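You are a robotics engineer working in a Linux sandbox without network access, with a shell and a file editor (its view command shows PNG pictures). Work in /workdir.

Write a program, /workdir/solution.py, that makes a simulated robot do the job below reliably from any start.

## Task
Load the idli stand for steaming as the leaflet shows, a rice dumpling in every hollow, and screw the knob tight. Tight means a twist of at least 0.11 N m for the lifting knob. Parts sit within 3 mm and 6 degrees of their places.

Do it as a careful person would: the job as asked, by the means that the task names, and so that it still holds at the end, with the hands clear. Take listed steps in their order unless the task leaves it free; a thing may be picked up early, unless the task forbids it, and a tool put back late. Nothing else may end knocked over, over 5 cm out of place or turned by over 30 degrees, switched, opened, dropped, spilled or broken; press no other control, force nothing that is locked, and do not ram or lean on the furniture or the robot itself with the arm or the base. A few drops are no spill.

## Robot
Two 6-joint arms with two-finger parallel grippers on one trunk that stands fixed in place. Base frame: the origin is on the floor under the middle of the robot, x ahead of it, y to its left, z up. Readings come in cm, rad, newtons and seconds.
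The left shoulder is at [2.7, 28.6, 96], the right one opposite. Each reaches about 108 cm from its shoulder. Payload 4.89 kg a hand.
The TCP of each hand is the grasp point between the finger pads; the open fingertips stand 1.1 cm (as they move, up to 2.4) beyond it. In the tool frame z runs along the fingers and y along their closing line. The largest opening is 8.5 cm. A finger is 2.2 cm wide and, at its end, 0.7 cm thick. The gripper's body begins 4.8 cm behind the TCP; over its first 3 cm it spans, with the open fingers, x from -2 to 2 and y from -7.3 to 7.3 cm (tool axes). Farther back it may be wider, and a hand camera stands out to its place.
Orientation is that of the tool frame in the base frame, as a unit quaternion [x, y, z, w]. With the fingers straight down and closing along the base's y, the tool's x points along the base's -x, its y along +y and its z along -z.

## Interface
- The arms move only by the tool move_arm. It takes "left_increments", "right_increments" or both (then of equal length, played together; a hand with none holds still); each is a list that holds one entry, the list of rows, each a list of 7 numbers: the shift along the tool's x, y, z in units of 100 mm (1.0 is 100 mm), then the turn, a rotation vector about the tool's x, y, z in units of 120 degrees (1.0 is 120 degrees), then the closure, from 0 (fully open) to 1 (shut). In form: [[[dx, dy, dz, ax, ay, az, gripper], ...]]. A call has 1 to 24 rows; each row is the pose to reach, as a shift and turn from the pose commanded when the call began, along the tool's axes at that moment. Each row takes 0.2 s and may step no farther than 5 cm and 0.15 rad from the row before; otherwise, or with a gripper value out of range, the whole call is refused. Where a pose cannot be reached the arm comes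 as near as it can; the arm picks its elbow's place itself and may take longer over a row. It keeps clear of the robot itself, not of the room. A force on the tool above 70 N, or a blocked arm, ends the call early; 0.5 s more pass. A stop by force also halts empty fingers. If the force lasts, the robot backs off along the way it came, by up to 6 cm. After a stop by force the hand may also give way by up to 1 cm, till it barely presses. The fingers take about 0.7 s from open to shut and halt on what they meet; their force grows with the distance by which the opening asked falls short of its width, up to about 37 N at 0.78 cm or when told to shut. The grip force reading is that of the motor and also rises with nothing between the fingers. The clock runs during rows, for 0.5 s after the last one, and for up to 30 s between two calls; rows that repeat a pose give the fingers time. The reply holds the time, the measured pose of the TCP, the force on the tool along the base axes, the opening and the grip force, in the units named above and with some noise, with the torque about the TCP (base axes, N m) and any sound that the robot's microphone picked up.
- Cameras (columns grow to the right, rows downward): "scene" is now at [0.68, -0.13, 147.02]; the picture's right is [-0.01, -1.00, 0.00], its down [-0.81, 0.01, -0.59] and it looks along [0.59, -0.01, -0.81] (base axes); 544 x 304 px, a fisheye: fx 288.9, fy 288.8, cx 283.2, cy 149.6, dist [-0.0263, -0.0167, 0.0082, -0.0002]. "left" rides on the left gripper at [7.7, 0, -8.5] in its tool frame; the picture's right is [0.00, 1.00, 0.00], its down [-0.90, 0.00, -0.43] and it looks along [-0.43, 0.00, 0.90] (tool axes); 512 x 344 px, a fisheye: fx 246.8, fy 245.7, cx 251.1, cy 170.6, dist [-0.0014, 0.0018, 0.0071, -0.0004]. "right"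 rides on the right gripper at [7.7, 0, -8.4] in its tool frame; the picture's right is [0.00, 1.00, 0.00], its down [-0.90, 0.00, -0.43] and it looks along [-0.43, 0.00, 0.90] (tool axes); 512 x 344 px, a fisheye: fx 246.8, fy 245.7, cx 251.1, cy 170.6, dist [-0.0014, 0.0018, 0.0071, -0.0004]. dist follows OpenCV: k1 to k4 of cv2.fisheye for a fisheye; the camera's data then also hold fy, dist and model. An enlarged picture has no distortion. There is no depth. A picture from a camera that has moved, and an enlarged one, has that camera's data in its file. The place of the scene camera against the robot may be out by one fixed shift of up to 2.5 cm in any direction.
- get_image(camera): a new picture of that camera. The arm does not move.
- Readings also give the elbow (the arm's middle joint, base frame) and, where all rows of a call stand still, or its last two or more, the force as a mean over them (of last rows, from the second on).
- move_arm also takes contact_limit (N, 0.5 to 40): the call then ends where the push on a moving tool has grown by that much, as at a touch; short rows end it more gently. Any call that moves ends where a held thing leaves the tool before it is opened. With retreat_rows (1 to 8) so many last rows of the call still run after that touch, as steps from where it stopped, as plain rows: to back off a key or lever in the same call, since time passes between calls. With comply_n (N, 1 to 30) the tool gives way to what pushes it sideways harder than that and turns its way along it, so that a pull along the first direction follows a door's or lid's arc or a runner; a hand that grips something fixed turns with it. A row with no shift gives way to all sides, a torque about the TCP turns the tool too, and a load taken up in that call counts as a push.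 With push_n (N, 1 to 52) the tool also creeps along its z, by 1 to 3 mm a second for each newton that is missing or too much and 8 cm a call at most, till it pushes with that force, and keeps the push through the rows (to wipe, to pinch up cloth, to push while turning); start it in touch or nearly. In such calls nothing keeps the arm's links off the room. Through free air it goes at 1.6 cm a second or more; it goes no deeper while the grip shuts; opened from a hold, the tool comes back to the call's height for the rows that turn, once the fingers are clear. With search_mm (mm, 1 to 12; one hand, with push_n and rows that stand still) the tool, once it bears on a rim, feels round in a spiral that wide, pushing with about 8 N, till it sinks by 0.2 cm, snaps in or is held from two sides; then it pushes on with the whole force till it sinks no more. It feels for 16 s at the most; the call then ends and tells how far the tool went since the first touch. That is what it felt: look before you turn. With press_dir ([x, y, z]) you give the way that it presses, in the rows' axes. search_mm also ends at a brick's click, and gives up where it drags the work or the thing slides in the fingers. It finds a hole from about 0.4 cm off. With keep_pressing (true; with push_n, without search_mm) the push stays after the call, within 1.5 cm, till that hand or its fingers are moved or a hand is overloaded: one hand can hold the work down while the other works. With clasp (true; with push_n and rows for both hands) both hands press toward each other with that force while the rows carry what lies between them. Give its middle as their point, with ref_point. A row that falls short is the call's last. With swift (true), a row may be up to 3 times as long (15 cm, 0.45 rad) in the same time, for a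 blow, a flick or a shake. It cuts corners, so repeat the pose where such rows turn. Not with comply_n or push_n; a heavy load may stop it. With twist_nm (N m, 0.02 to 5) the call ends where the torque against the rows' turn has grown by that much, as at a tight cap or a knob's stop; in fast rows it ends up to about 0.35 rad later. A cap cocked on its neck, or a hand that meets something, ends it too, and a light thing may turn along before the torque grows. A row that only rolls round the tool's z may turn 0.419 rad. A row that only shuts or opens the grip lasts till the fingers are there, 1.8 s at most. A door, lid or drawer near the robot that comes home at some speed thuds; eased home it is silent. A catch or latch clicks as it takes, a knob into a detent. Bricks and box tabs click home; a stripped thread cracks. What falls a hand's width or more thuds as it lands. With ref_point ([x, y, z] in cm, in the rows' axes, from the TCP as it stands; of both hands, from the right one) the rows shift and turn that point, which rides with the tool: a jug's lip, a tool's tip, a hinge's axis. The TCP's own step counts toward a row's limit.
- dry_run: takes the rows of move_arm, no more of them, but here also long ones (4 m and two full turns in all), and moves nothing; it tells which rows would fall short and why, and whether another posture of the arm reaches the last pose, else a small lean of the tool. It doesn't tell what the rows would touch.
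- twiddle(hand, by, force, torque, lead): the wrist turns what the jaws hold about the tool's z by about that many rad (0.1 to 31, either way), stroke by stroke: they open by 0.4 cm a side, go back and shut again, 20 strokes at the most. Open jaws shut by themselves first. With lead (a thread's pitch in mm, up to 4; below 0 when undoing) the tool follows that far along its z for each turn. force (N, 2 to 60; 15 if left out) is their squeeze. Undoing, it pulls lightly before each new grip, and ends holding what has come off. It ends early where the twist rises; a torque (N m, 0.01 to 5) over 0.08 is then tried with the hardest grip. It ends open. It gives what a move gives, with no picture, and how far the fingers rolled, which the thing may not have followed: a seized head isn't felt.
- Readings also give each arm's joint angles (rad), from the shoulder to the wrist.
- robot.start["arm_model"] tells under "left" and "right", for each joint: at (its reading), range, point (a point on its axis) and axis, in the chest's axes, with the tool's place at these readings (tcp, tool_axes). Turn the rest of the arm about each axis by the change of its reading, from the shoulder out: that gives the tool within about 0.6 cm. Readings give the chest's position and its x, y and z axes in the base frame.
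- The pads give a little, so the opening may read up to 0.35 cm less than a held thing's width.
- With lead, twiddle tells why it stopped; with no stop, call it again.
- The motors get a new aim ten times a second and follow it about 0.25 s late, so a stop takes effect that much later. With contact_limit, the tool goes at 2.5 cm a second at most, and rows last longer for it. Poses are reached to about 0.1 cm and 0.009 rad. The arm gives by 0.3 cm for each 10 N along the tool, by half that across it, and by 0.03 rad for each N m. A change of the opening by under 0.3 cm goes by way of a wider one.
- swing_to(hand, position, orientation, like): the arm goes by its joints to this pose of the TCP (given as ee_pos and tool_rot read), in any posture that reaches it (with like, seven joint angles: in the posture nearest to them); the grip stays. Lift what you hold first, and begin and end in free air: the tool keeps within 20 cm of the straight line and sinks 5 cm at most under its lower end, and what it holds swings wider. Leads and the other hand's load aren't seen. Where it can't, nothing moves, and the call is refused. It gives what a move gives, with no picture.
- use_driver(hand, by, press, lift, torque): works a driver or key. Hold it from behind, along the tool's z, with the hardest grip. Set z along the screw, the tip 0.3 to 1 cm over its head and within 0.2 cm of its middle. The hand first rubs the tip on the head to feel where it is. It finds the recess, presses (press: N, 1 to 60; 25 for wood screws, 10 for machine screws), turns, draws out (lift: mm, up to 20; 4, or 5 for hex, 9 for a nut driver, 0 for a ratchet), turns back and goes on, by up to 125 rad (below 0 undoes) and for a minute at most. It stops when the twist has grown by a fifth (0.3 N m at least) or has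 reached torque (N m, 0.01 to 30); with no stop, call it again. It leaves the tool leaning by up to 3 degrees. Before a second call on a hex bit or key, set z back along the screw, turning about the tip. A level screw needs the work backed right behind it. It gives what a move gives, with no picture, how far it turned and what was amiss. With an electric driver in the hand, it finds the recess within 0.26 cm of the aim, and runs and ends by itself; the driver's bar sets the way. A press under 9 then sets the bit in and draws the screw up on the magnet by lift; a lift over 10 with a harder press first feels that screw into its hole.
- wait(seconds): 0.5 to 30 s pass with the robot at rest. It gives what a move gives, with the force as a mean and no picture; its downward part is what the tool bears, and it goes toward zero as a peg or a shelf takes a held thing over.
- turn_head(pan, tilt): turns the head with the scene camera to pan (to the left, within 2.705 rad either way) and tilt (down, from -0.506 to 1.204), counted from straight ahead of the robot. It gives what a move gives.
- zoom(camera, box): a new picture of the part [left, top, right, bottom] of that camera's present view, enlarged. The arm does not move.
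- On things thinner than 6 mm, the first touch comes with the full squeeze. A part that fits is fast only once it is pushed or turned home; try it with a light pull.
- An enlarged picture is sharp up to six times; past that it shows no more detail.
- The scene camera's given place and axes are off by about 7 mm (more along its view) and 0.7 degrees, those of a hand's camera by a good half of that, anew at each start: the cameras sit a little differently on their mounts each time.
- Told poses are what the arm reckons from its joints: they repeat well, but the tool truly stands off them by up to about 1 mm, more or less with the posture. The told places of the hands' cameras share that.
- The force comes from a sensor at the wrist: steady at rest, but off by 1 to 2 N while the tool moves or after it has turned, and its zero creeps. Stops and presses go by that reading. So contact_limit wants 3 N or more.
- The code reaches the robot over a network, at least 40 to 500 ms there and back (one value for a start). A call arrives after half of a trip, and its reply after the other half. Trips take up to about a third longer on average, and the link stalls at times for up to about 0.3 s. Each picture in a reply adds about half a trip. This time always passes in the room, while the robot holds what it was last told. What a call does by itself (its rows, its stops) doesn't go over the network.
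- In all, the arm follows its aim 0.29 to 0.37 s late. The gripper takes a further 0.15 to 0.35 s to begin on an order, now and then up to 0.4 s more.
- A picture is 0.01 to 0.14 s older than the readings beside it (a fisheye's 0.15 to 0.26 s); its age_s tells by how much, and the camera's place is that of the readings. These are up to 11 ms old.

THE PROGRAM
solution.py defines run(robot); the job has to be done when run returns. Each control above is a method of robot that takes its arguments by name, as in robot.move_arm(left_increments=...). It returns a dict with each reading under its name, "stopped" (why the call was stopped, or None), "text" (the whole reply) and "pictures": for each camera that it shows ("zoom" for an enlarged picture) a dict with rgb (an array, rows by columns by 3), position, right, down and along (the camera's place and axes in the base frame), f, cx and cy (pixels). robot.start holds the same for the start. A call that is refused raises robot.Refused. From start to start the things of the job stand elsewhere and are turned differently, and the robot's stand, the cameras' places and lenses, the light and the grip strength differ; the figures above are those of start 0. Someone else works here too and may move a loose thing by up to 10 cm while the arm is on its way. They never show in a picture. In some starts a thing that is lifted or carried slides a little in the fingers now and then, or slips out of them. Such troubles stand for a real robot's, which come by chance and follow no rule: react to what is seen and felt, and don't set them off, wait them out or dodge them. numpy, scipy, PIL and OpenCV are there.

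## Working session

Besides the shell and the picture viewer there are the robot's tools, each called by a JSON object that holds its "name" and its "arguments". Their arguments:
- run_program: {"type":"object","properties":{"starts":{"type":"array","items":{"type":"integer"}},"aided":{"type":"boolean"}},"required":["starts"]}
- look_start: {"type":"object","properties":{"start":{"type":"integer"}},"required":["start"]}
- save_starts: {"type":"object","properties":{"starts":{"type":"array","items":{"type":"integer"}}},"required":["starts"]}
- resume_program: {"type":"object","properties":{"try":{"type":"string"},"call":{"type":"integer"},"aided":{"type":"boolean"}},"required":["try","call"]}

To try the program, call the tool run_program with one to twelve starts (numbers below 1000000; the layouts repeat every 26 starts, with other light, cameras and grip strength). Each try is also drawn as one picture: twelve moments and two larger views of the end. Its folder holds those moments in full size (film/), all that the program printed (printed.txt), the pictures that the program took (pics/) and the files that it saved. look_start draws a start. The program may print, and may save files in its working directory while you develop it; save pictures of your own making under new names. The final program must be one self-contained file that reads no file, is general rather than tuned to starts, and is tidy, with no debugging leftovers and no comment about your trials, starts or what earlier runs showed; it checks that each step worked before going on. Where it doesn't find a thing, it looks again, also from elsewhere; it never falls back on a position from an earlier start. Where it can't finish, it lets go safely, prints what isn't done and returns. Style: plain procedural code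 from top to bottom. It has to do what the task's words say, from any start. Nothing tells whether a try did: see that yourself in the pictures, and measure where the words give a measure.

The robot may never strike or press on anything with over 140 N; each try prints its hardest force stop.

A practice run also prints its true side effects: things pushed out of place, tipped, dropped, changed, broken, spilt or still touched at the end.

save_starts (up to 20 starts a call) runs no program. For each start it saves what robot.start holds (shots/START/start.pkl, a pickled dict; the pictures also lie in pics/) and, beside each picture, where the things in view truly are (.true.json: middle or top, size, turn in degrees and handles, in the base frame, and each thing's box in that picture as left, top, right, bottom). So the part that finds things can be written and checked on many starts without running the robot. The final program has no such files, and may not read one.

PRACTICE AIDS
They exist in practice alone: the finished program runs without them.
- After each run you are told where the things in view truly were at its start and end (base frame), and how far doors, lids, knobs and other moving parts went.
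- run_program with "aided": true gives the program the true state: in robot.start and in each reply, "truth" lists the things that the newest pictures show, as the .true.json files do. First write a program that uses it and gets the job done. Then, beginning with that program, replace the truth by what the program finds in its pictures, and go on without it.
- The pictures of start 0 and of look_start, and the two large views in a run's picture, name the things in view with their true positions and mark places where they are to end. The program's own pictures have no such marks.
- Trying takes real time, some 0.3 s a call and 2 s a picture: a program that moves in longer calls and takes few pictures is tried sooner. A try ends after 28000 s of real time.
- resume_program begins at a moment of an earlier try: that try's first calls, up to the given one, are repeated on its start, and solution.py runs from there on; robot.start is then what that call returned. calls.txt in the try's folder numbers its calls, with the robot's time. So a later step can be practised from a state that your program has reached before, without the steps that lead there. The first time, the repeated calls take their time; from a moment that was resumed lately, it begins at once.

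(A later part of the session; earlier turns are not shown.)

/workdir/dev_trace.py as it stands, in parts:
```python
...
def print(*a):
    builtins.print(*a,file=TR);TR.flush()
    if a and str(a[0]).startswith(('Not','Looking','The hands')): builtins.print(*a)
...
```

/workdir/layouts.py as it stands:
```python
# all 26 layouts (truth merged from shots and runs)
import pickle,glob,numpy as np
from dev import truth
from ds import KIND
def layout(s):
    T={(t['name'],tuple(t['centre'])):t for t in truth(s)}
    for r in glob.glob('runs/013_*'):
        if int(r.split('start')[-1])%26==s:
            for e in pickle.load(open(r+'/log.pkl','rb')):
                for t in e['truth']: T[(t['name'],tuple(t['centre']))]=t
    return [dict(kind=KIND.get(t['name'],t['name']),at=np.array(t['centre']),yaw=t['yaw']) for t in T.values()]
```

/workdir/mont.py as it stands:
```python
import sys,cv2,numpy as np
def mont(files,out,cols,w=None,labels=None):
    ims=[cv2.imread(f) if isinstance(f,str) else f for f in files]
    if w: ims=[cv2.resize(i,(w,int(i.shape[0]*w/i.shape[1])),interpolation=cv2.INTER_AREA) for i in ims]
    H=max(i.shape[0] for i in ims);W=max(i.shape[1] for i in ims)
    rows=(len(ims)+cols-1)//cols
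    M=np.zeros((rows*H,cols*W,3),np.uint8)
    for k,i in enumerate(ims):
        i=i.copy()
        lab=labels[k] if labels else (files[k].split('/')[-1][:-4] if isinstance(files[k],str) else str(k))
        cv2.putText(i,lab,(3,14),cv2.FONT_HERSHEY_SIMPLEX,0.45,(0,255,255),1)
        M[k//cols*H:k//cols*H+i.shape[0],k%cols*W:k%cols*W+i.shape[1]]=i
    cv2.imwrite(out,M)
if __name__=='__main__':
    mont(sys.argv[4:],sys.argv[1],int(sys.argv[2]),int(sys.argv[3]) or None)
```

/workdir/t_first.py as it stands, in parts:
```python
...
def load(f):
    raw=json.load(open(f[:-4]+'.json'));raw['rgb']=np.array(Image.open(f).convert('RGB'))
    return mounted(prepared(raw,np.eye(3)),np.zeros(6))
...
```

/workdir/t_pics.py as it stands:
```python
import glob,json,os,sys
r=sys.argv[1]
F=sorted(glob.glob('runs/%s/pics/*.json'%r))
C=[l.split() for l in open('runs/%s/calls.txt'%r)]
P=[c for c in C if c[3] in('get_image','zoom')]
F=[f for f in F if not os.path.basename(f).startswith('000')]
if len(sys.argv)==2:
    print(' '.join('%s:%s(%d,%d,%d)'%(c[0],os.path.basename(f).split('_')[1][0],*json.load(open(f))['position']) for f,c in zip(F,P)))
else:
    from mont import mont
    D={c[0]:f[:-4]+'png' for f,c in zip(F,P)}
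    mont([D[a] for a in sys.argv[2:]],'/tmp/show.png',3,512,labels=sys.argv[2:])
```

View /workdir/runs/039_start2012/film.png

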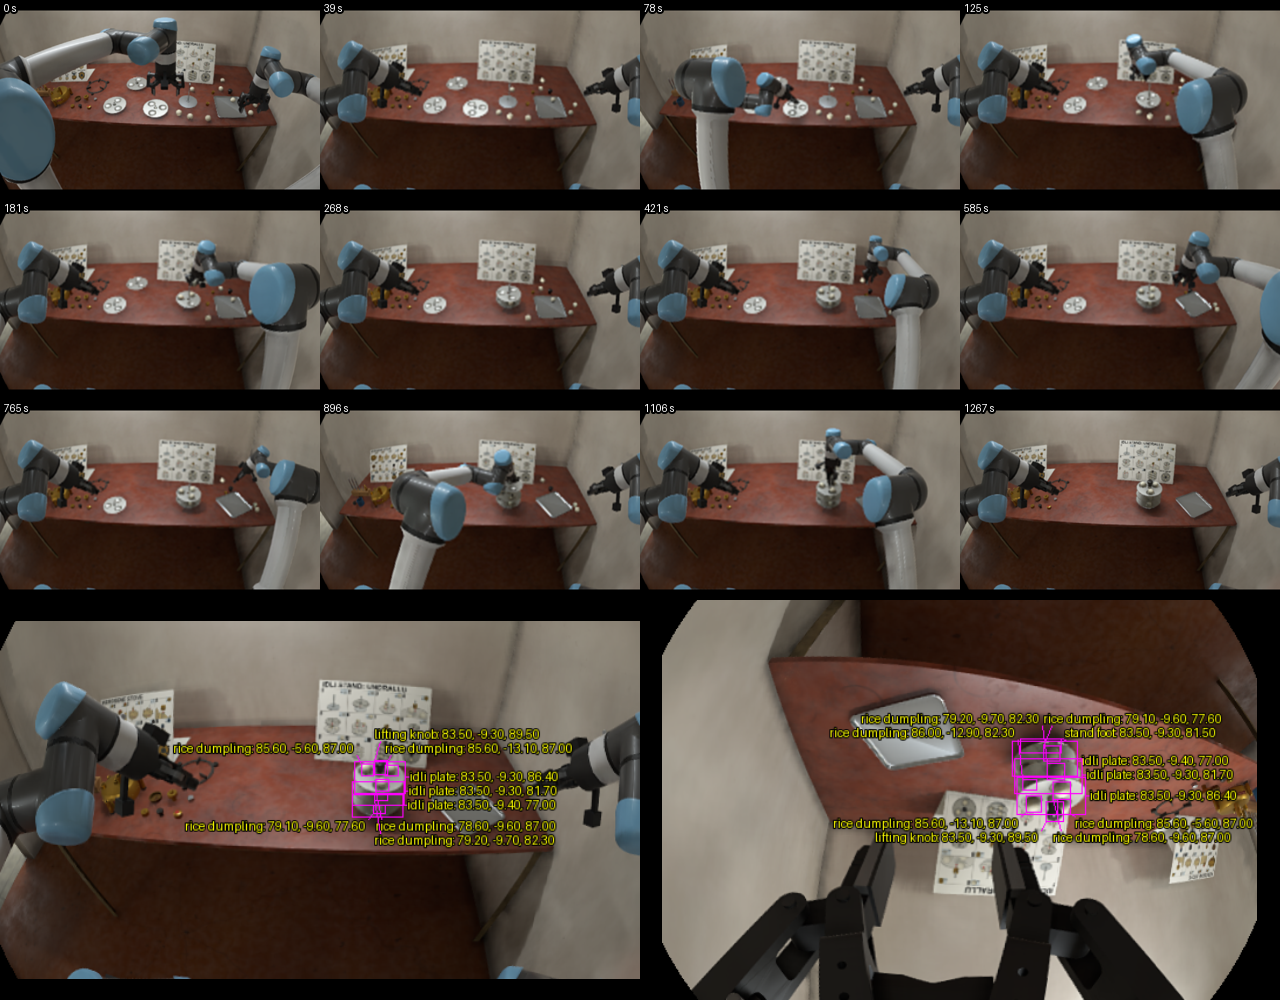

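```bash
cd /workdir && python3 t_pics.py 039_start2012 174 207 208 245 246 284 285 323 324 361 399 400 && sed -n '208,222p;246,259p;285,298p;400,416p' runs/039_start2012/calls.txt | tr '\n' ';'
```

```text
208 411.8 s zoom;209 415.3 s move_arm;210 415.4 s get_image;211 415.6 s zoom;212 418.9 s move_arm;213 421.4 s move_arm;214 423.1 s move_arm;215 425.4 s move_arm;216 426.8 s move_arm;217 428.5 s move_arm;218 430.3 s move_arm;219 433.4 s move_arm;220 433.5 s get_image;221 436.7 s move_arm;222 436.8 s get_image;246 478.3 s zoom;247 481.7 s move_arm;248 481.8 s get_image;249 482.0 s zoom;250 485.2 s move_arm;251 490.1 s move_arm;252 491.6 s move_arm;253 494.4 s move_arm;254 496.5 s move_arm;255 498.7 s move_arm;256 500.6 s move_arm;257 502.4 s move_arm;258 505.9 s move_arm;259 506.1 s get_image;285 551.0 s zoom;286 554.5 s move_arm;287 554.6 s get_image;288 554.9 s zoom;289 558.2 s move_arm;290 563.7 s move_arm;291 564.7 s move_arm;292 566.4 s move_arm;293 568.9 s move_arm;294 570.2 s move_arm;295 571.9 s move_arm;296 573.7 s move_arm;297 578.0 s move_arm;298 578.1 s get_image;400 757.3 s zoom;401 760.8 s move_arm;402 761.0 s get_image;403 761.2 s zoom;404 764.9 s move_arm;405 767.8 s move_arm;406 769.5 s move_arm;407 772.3 s move_arm;408 774.0 s move_arm;409 775.5 s move_arm;410 778.5 s move_arm;411 781.9 s move_arm;412 783.6 s move_arm;413 785.6 s move_arm;414 788.9 s move_arm;415 789.0 s get_image;416 789.2 s zoom;
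```

View /tmp/show.png

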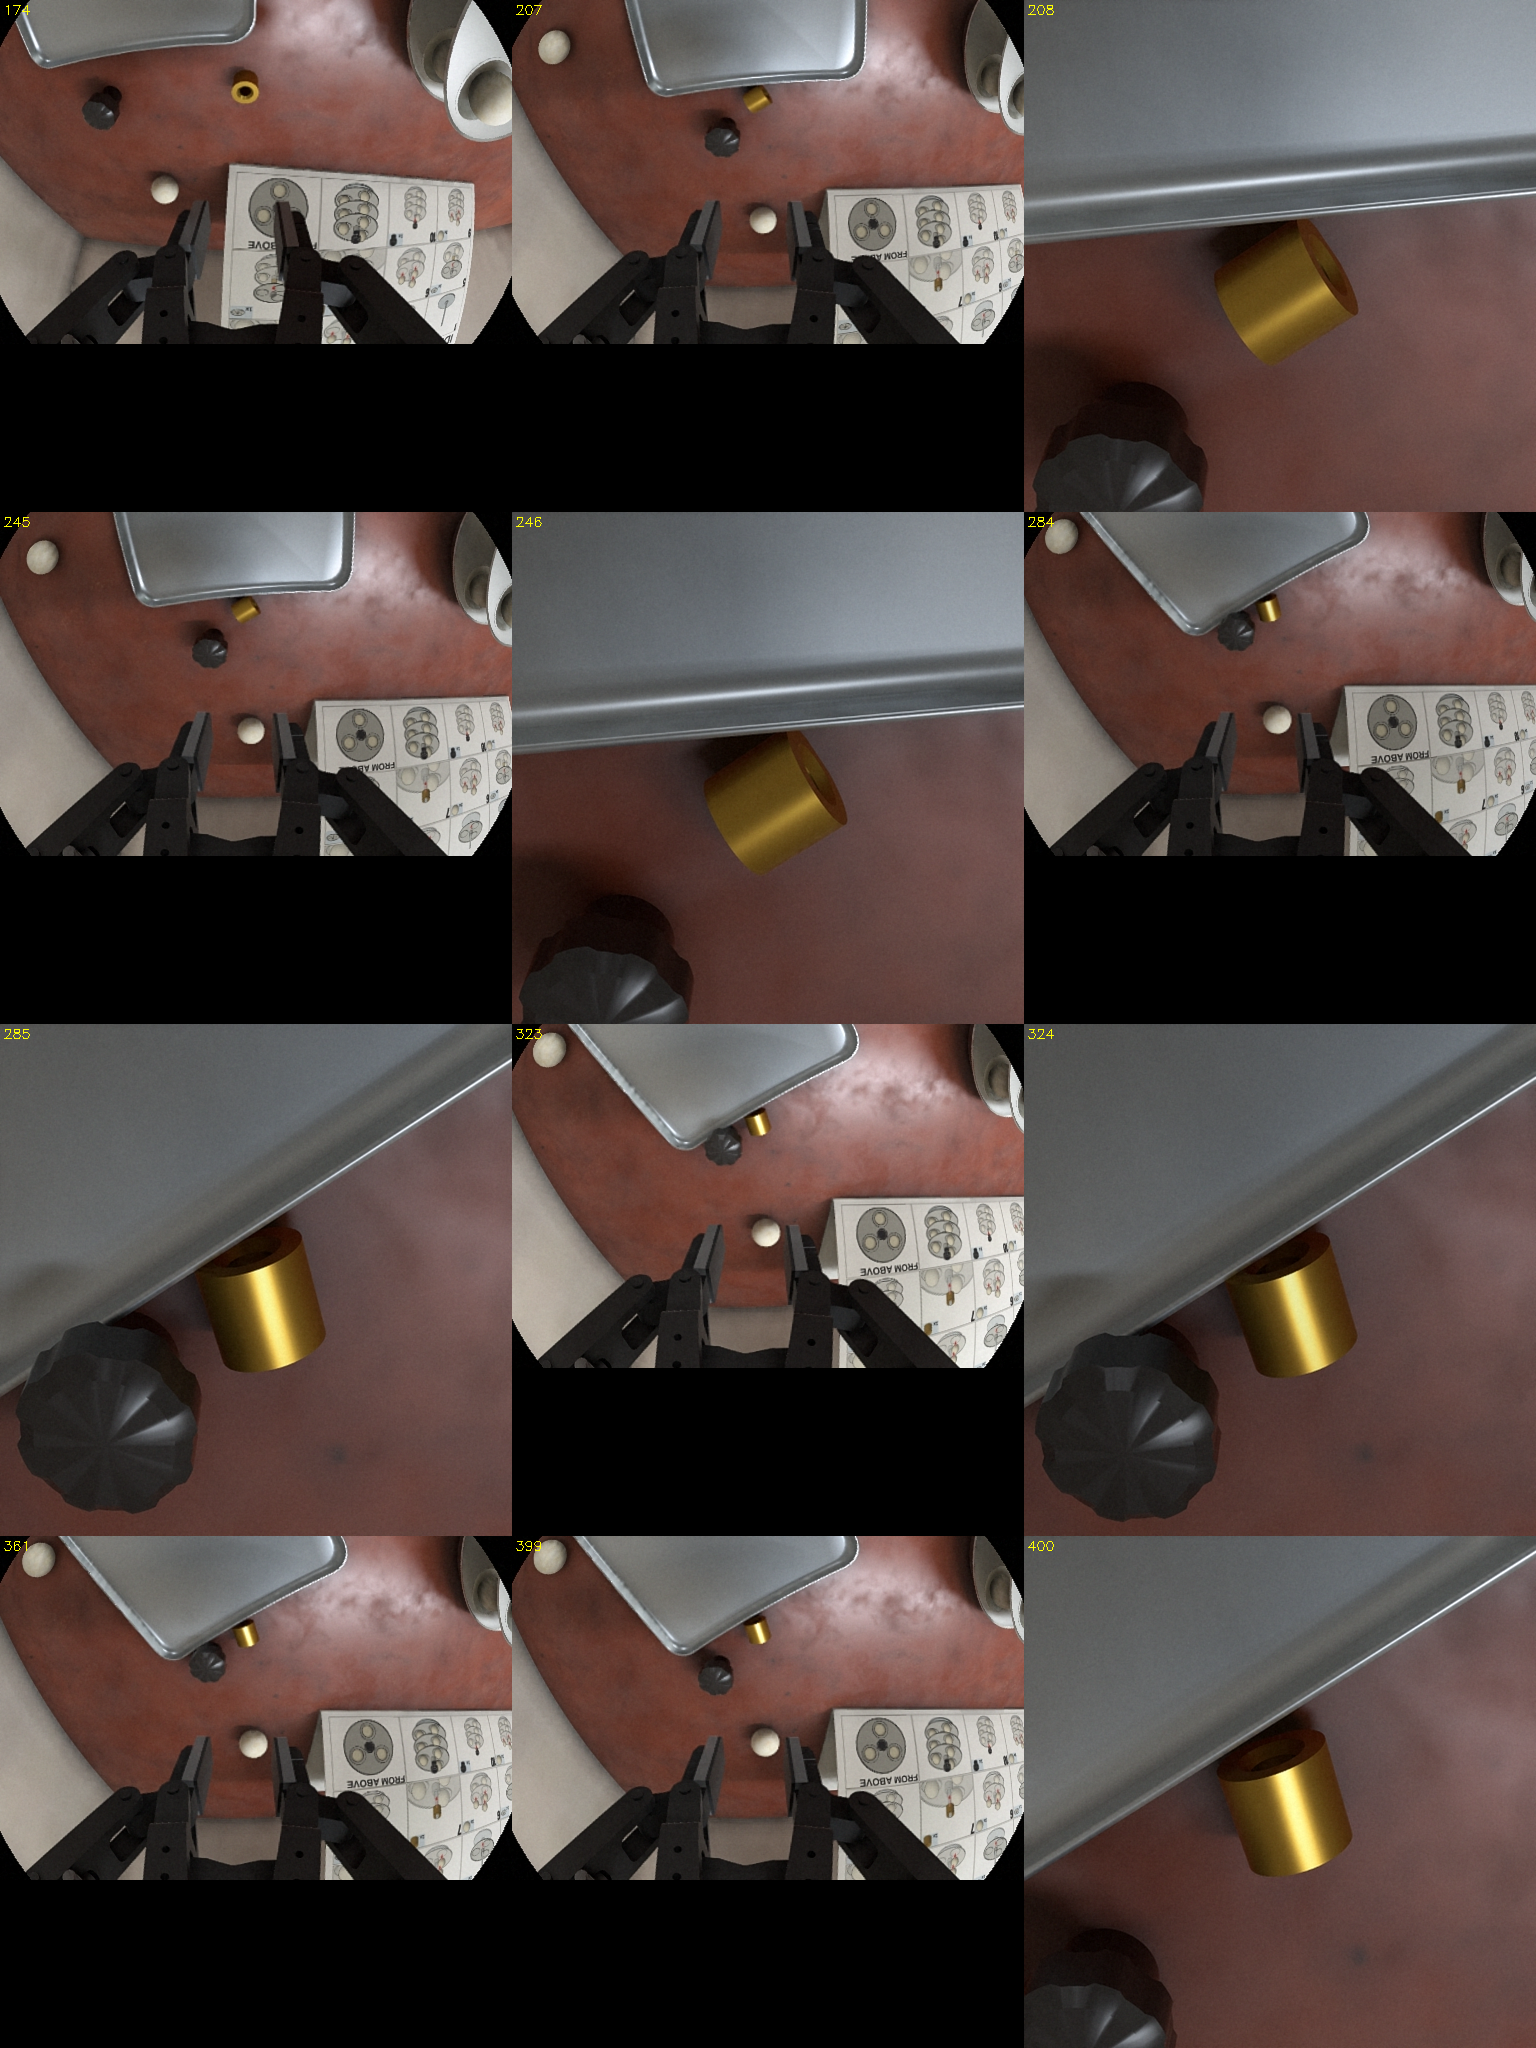

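```bash
cd /workdir && grep -l "slipped" runs/03[5-9]*/printed.txt runs/02[23]*/printed.txt runs/01[679]*/printed.txt 2>/dev/null; cat > t_slips.py <<'EOF'
import glob,json,os,sys,numpy as np
from mont import mont
ims=[];labs=[]
for d in sorted(glob.glob('runs/03[5689]*')):
    msgs=[l.strip() for l in open(d+'/printed.txt') if l.startswith('Looking')]
    if not any('slipped' in m for m in msgs): continue
    F=[f for f in sorted(glob.glob(d+'/pics/*.json')) if not os.path.basename(f).startswith('000')]
    C=[l.split() for l in open(d+'/calls.txt')];P=[c for c in C if c[3] in('get_image','zoom')]
    pos=[np.array(json.load(open(f))['position']) for f in F]
    starts=[i for i,p in enumerate(pos) if np.linalg.norm(p-[58.5,-23.5,107])<1.5][1:]
    k=0
    for i in starts:
        if int(P[i][0])-int(P[i-1][0])>2 and pos[i-1][2]<100: continue
        if k>=len(msgs): break
        if 'slipped' in msgs[k]:
            n0=int(P[i-3][0]);print(d,msgs[k][18:],'pick cam',pos[i-3].round(),'calls',n0,[round(float(C[n][1])-float(C[n-1][1]),1) for n in range(n0,int(P[i-2][0]))], 'next',[(P[j][0],*pos[j].round().astype(int).tolist()) for j in range(i+8,i+11)])
        k+=1
EOF
python3 t_slips.py; cat dev_right.py
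```

```text
runs/035_start1004/printed.txt
runs/035_start1006/printed.txt
runs/035_start1007/printed.txt
runs/038_start2001/printed.txt
runs/038_start2004/printed.txt
runs/038_start2008/printed.txt
runs/039_start2011/printed.txt
runs/039_start2012/printed.txt
runs/039_start2015/printed.txt
runs/023_start23/printed.txt
runs/023_start25/printed.txt
runs/023_start55/printed.txt
runs/019_start0/printed.txt
runs/035_start1004 the spacer slipped out of the fingers. pick cam [ 68. -24.  92.] calls 102 [2.1, 2.8, 2.1, 1.6, 1.8, 2.2, 2.6, 0.2] next [('132', 82, -18, 94), ('133', 82, -18, 94), ('135', 82, -31, 96)]
runs/035_start1004 the plate slipped out of the fingers. pick cam [57. 28. 91.] calls 251 [1.8, 2.8, 2.0, 1.6, 2.3, 2.0, 1.6, 3.7, 3.4, 0.1] next [('283', 57, 23, 91), ('289', 61, 1, 97), ('298', 61, 1, 98)]
runs/035_start1006 the plate slipped out of the fingers. pick cam [66. 11. 91.] calls 43 [1.9, 2.9, 1.8, 1.6, 1.8, 2.1, 4.0, 4.1, 0.1] next [('74', 66, 11, 91), ('80', 76, -10, 97), ('85', 76, -10, 97)]
runs/035_start1006 the spacer slipped out of the fingers. pick cam [ 66. -22.  92.] calls 131 [1.9, 2.8, 1.8, 2.1, 2.0, 2.2, 2.3, 0.1] next [('161', 66, -9, 94), ('162', 66, -9, 94), ('164', 68, -22, 96)]
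runs/035_start1007 the plate slipped out of the fingers. pick cam [87. 26. 91.] calls 214 [1.8, 2.7, 1.9, 1.5, 2.5, 1.9, 1.3, 4.1, 3.3, 0.1] next [('246', 80, 20, 91), ('252', 60, -1, 97), ('259', 59, -1, 98)]
runs/038_start2001 the plate slipped out of the fingers. pick cam [59. 34. 91.] calls 202 [1.8, 2.7, 1.9, 1.5, 1.7, 1.9, 3.5, 3.9, 0.1] next [('233', 60, 36, 91), ('239', 69, -2, 97), ('244', 69, -2, 98)]
runs/038_start2004 the plate slipped out of the fingers. pick cam [60. 19. 91.] calls 43 [1.6, 2.8, 1.9, 1.6, 2.8, 1.9, 1.4, 4.1, 4.0, 0.1] next [('75', 62, 15, 91), ('81', 65, -6, 97), ('86', 65, -6, 97)]
runs/038_start2008 the plate slipped out of the fingers. pick cam [58. 39. 91.] calls 197 [1.9, 2.8, 1.9, 1.6, 2.7, 1.9, 1.4, 3.7, 4.0, 0.1] next [('229', 62, 28, 91), ('235', 69, -1, 97), ('240', 70, -1, 98)]
runs/039_start2011 the spacer slipped out of the fingers. pick cam [ 84. -35.  92.] calls 100 [1.8, 2.8, 2.0, 1.6, 1.9, 2.0, 1.4, 2.6, 0.1] next [('131', 88, -30, 94), ('132', 88, -30, 94), ('134', 86, -42, 96)]
runs/039_start2011 the spacer slipped out of the fingers. pick cam [ 84. -42.  92.] calls 235 [1.8, 2.7, 2.0, 1.6, 2.4, 2.0, 1.4, 2.7, 0.2] next [('266', 93, -24, 94), ('267', 93, -24, 94), ('269', 91, -36, 96)]
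runs/039_start2012 the spacer slipped out of the fingers. pick cam [ 83. -28.  92.] calls 174 [2.0, 2.7, 1.9, 1.5, 1.8, 2.1, 2.7, 0.2] next [('204', 83, -23, 94), ('205', 83, -23, 94), ('207', 82, -36, 96)]
runs/039_start2015 the spacer slipped out of the fingers. pick cam [ 62. -28.  92.] calls 223 [1.7, 2.8, 1.9, 1.5, 2.3, 2.2, 1.3, 1.9, 0.1] next [('254', 73, -15, 94), ('255', 73, -15, 94), ('257', 74, -27, 96)]
def _truth(kind,near):
    c=[t for t in LOG[-1]['truth'] if kind in t['name']]
    t=min(c,key=lambda t:gap(t['centre'],near)) if c else None
    return t and (t['centre'],t['tilt'],t['yaw'])
_ex=examine
FLIP=[1]
def examine(job,thing):
    r=_ex(job,thing);print('   TRUE',_truth(thing['kind'],thing['base']),'est',_fmt(thing['base']),_fmt(r))
    return r if r is None else r*FLIP[0]
def load_stand(job):
    JOB[0]=job
    rng=np.random.default_rng(int(abs(job['now']['left_ee_pos'][0])*100))
    get_bearings(job);calibrate(job,'left')
    for kind,mode in (('knob','drop'),('spacer','drop'),('knob','flip'),('spacer','drop')):
      try:
        print('ROUND',kind,mode)
        if mode=='flip':
            FLIP[0]=-1
            for t in job['things']:
                if t['kind']==kind: stand_up(job,t)
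            FLIP[0]=1
        else:
            fetch(job,kind,job['stand']+[0,0,10]);hand=job['hand']
            spots=on_support(job,table_grid(0,1.5).reshape(-1,3))
            spots=spots[(spots[:,0]>66)&(spots[:,0]<94)&(spots[:,1]>job['wall']+8)&(spots[:,1]<(0 if hand=='right' else 30))&(spots[:,1]>(-99 if hand=='right' else -10))]
            spots=spots[distances(job,spots+[0,0,1],obstacles(job))>4]
            p=pose_of(job,hand)
            for _ in range(200):
                spot=spots[rng.integers(len(spots))]
                goal=np.array([*spot[:2],spot[2]+rng.uniform(6,9),straight_heading(hand,spot)+rng.uniform(-1.6,1.6),p[4]-rng.uniform(45,60)*DEG])
                if posture(hand,goal[None])[0][0]>1 and clearance(job,hand,goal[None],hand_balls(6),obstacles(job))[0]>1.5: break
            travel(job,hand,goal);set_fingers(job,hand,6);job['held']=None;free_hand(job)
        take_stock(job,close_pictures(job))
        for t in job['things']:
            if t['kind']==kind: stand_up(job,t)
      except (RuntimeError,job['robot'].Refused) as e:
        print('ERR',e);FLIP[0]=1;free_hand(job)
        if job['held']: set_down(job)
        take_stock(job,close_pictures(job))
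    return None
```

```bash
cd /workdir && for d in runs/02[23]_* runs/034_*; do [ -f $d/trace.txt ] || continue; echo "$d: $(grep twist_after $d/trace.txt | awk '{print $NF}' | tr '\n' ' ')"; done | cut -c1-220; python3 - <<'EOF'
import pickle,numpy as np
L=pickle.load(open('/workdir/lay.pkl','rb'))
print(type(L), list(L)[:2] if isinstance(L,dict) else L[0])
EOF
cat t_lay.py | head -30; cat dev_slip.py
```

```text
runs/022_start12: 0.00 0.00 0.00 0.00 0.00 -0.01 -0.01 0.00 -0.01 0.00 0.07 0.06 0.10 0.08 0.08 0.09 0.13 0.11 0.13 0.15 0.19 0.18 0.16 0.02 0.17 0.11 0.10 0.24 
runs/022_start13: -0.03 -0.03 -0.02 -0.03 -0.04 -0.03 -0.04 -0.05 -0.04 -0.04 0.02 0.03 0.06 0.06 0.09 0.09 0.11 0.12 0.15 0.17 0.22 
runs/022_start14: 0.01 0.01 0.01 0.00 0.01 0.01 0.02 0.01 0.02 0.01 0.07 0.07 0.07 0.06 0.09 0.11 0.14 0.11 0.11 0.17 0.20 0.18 0.23 0.25 
runs/022_start15: -0.04 -0.05 -0.05 -0.05 -0.05 -0.05 -0.06 -0.04 -0.05 -0.05 0.02 0.03 0.04 0.06 0.06 0.09 0.11 0.11 0.10 0.14 0.17 0.18 
runs/022_start17: 0.03 0.02 0.03 0.02 0.02 0.02 0.02 0.02 0.02 0.02 0.07 0.09 0.09 0.08 0.10 0.11 0.10 0.10 0.12 0.15 0.17 0.19 0.22 0.24 0.21 0.17 
runs/022_start18: 0.00 0.00 0.00 0.00 0.00 0.00 0.00 -0.01 -0.01 0.00 0.07 0.07 0.07 0.06 0.08 0.06 0.10 0.11 0.13 0.13 0.16 0.17 0.21 0.22 0.23 
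runs/022_start19: -0.02 -0.02 -0.02 -0.02 -0.02 -0.02 -0.02 -0.03 -0.02 -0.02 0.05 0.07 0.04 0.07 0.07 0.09 0.12 0.15 0.15 0.19 0.18 0.21 
runs/022_start20: -0.01 0.00 -0.01 0.00 -0.01 -0.01 0.00 0.00 -0.01 0.01 0.06 0.04 0.05 0.06 0.07 0.05 0.06 0.10 0.10 0.10 0.12 0.14 0.07 0.12 0.16 0.09 0.20 0.23 0.25 
runs/023_start21: -0.08 -0.09 -0.08 -0.08 0.02 0.02 -0.04 0.03 0.05 0.07 0.09 0.09 0.13 
runs/023_start22: 
runs/023_start23: -0.01 -0.01 -0.01 -0.01 0.06 0.08 0.06 0.05 0.06 0.09 0.10 0.11 0.02 0.18 0.18 0.21 0.24 
runs/023_start24: 0.00 0.00 0.00 -0.01 0.06 0.08 0.07 0.05 0.09 0.12 0.13 0.10 0.17 0.18 0.20 
runs/023_start25: -0.04 -0.04 -0.04 -0.04 0.01 0.04 0.03 0.03 0.06 0.05 0.08 0.09 0.11 0.12 0.16 
runs/023_start52: 0.02 0.02 0.02 0.02 0.07 0.07 0.06 0.06 0.08 0.11 0.10 0.13 0.10 0.18 0.18 0.17 0.22 
runs/023_start54: 0.00 0.00 0.01 0.00 0.07 0.08 0.10 0.09 0.11 0.13 0.14 0.15 0.22 0.19 
runs/023_start55: 
runs/034_start66: -0.05 -0.04 -0.04 -0.04 0.04 0.06 0.08 0.06 0.08 0.10 0.13 0.14 0.19 
runs/034_start67: -0.02 -0.03 -0.03 -0.04 0.03 0.05 0.07 0.07 0.06 0.11 0.07 0.18 0.17 
runs/034_start68: 0.02 0.02 0.02 0.03 0.09 0.10 0.10 0.13 0.11 0.16 0.16 0.16 0.19 0.22 
runs/034_start69: 0.03 0.02 0.02 0.02 0.07 0.07 0.07 0.10 0.10 0.09 0.10 0.12 0.14 0.15 0.18 0.20 0.25 
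runs/034_start70: 
runs/034_start71: -0.03 -0.03 -0.03 -0.03 0.04 0.06 0.02 0.05 0.07 0.08 0.09 0.11 0.12 0.11 0.17 0.20 
<class 'dict'> [0, 1]
from core import *
from layouts import *
import collections
LAY={}
for s in range(26):
    st=pickle.load(open(f'shots/{s}/start.pkl','rb'))
    P=[]
    for c in ('scene',):
        p=mounted(prepared(st['pictures'][c],np.eye(3)),np.zeros(6));P.append(toned(p,table_colour([p])))
    T=layout(s)
    stand=[t for t in T if t['kind']=='stand'][0]['at']
    F=find_discs(P,6,.85,1);F2=find_discs(P,7.75,1.4,3)
    d=np.median([min((t['at']-f[0] for t in T if t['kind'] in('plate','stand')),key=lambda v:np.hypot(*v[:2])) for f in F+F2],0)[:2]
    tray=find_box(P,10,10,1);leaf=None;g=table_grid(0);steel=covered(P,'steel',g);best=[]
    for turn in np.arange(-15,16,3)*DEG:
        sc=shape_scores(steel,lambda x,y:np.where(x<0,outside_box(x,y,[0,0,turn,4,21]),9))
        best+=[(q,[*at[:2],turn]) for at,q in peaks(sc*(g[...,0]>95)*(g[...,1]<15),g,1,0.2,1)]
    q,leaf=max(best);leaf=[leaf[0]+5.65+d[0],leaf[1]+d[1],leaf[2],9.65,21]
    if tray: tray[0]+=d[0];tray[1]+=d[1]
    LAY[s]=dict(T=T,tray=tray,leaflet=leaf)
    print(s,list(collections.Counter(t['kind'] for t in T).items())[1:5],np.round(tray[:2],1) if tray else None,np.round(leaf[:2],1),round(leaf[2]/DEG),'%.2f'%q,'%.1f'%(find_wall(P)+d[1]))
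pickle.dump(LAY,open('lay.pkl','wb'))
CHANCE={'plate':0.35,'spacer':0.35,'knob':0.5,'dumpling':0.1,'foot':0}
SL={'at':None,'rng':None,'count':{}}
_th=take_hold
def take_hold(job,hand,kind,pose):
    SL['at']=None
    _th(job,hand,kind,pose)
    if SL['rng'] is None: SL['rng']=np.random.default_rng(int(abs(job['stand'][0])*1000))
    key=(kind,used(job,kind) if kind!='foot' else 0)
    if sys._getframe(1).f_code.co_name=='fetch' and SL['rng'].uniform()<CHANCE[kind] and SL['count'].get(key,0)<2:
        SL['at']=job['now']['time']+SL['rng'].uniform(1.5,5.5);SL['count'][key]=SL['count'].get(key,0)+1
_sd=send
def send(job,hand,rows,**o):
    if SL['at'] is None or not job['held'] or hand!=job['hand'] or o: return _sd(job,hand,rows,**o)
    k=max(int((SL['at']-job['now']['time'])/0.2),0)
    if k>=len(rows): return _sd(job,hand,rows,**o)
    SL['at']=None;c=job['closure'][hand];op=1-(GRIP[job['held']][2]+1.0)/8.5
    rows=list(rows)[:k+4];rows+=[rows[-1]]*2
    job['now']=job['robot'].move_arm(**{hand+'_increments':[[[float(v) for v in r]+[float(c if i<k else op)] for i,r in enumerate(rows)]]})
    print('FORCED SLIP',job['held'],_fmt(pose_of(job,hand)),'stand',_fmt(job['stand']));SL['show']=job['held']
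    return _sd(job,hand,[[0]*6]*4) or 'slip'
_ts=take_stock
def take_stock(job,pics):
    _ts(job,pics)
    T={}
    for e in LOG[-8:]:
        for t in e['truth']: T[(t['name'],tuple(t['centre']))]=t
    T=[t for t in T.values() if t['name']!='stand foot' and 'tray' not in t['name']]
    st=job['stand'];odd=[]
    for t in T:
        kd=[k for k in COUNT if k in t['name']]
        if not kd: continue
        kd=kd[0];z=t['centre'][2]-on_support(job,np.array(t['centre'],float))[2]-dict(plate=1.4,spacer=.95,knob=1.75,dumpling=1.68)[kd]
        if gap(t['centre'],st)<(5.5 if kd=='dumpling' else 0.8) and z>1: continue
        known=any(o['kind']==kd and gap(o['base'],t['centre'])<1.2 for o in job['things'])
        if abs(z)>0.3 or (t['tilt']>2 and kd!='dumpling') or not known: odd.append('%s %s tilt %d%s'%(kd,t['centre'],t['tilt'],'' if known else ' UNSEEN'))
    if odd: print('   ODD',odd)
```

```bash
cd /workdir && ls && wc -l solution.py && cmp solution.py core.py; python3 lint.py | tail -5; ls runs | tail -30; cat t_end.py
```

```text
build.py
core.py
dev.py
dev_collect.py
dev_drop.py
dev_first.py
dev_lean.py
dev_right.py
dev_search.py
dev_slip.py
dev_step.py
dev_tq.py
dev_trace.py
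dig.py
ds.py
lay.pkl
layouts.py
lib0.py
lint.py
logs.py
mont.py
mounts.pkl
mounts_f.pkl
pics
runs
shots
solution.py
src
start0
sub.py
t_bundle.py
t_cal.py
t_cal2.py
t_col.py
t_draw.py
t_end.py
t_find.py
t_first.py
t_first2.py
t_first3.py
t_first4.py
t_first5.py
t_fit.py
t_geo.py
t_knob.py
t_knob2.py
t_lay.py
t_lean.py
t_lean2.py
t_lie.py
t_lie2.py
t_lie3.py
t_meas.py
t_miss.py
t_occ.py
t_pics.py
t_plan.py
t_plan2.py
t_right.py
t_rod.py
t_rodtip.py
t_show.py
t_slide.py
t_slips.py
t_truth.py
t_yaw.py
t_yawplan.py
trace.txt
1474 solution.py
shadows along_path a
shadows send row
shadows plan_transfer a
shadows plan_righting row
unused set() long [] lines 1474
035_start1008
035_start1009
036_start1010
036_start1011
036_start1012
036_start1013
036_start1014
036_start1015
036_start1016
036_start1017
037_start1002
037_start1011
038_start2000
038_start2001
038_start2002
038_start2003
038_start2004
038_start2005
038_start2006
038_start2007
038_start2008
039_start2009
039_start2010
039_start2011
039_start2012
039_start2013
039_start2014
039_start2015
039_start2016
039_start2017
import sys,glob,cv2
from mont import mont
ims=[]
for d in sys.argv[1:]:
    im=cv2.imread(d+'/film.png');h=im.shape[0]
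    f=sorted(glob.glob(d+'/film/*.png'))
    a=cv2.imread([x for x in f][-1]);cv2.putText(a,d[-4:],(5,20),0,.7,(0,255,0),2);ims.append(a)
mont(ims,'/tmp/show.png',3,620)
```

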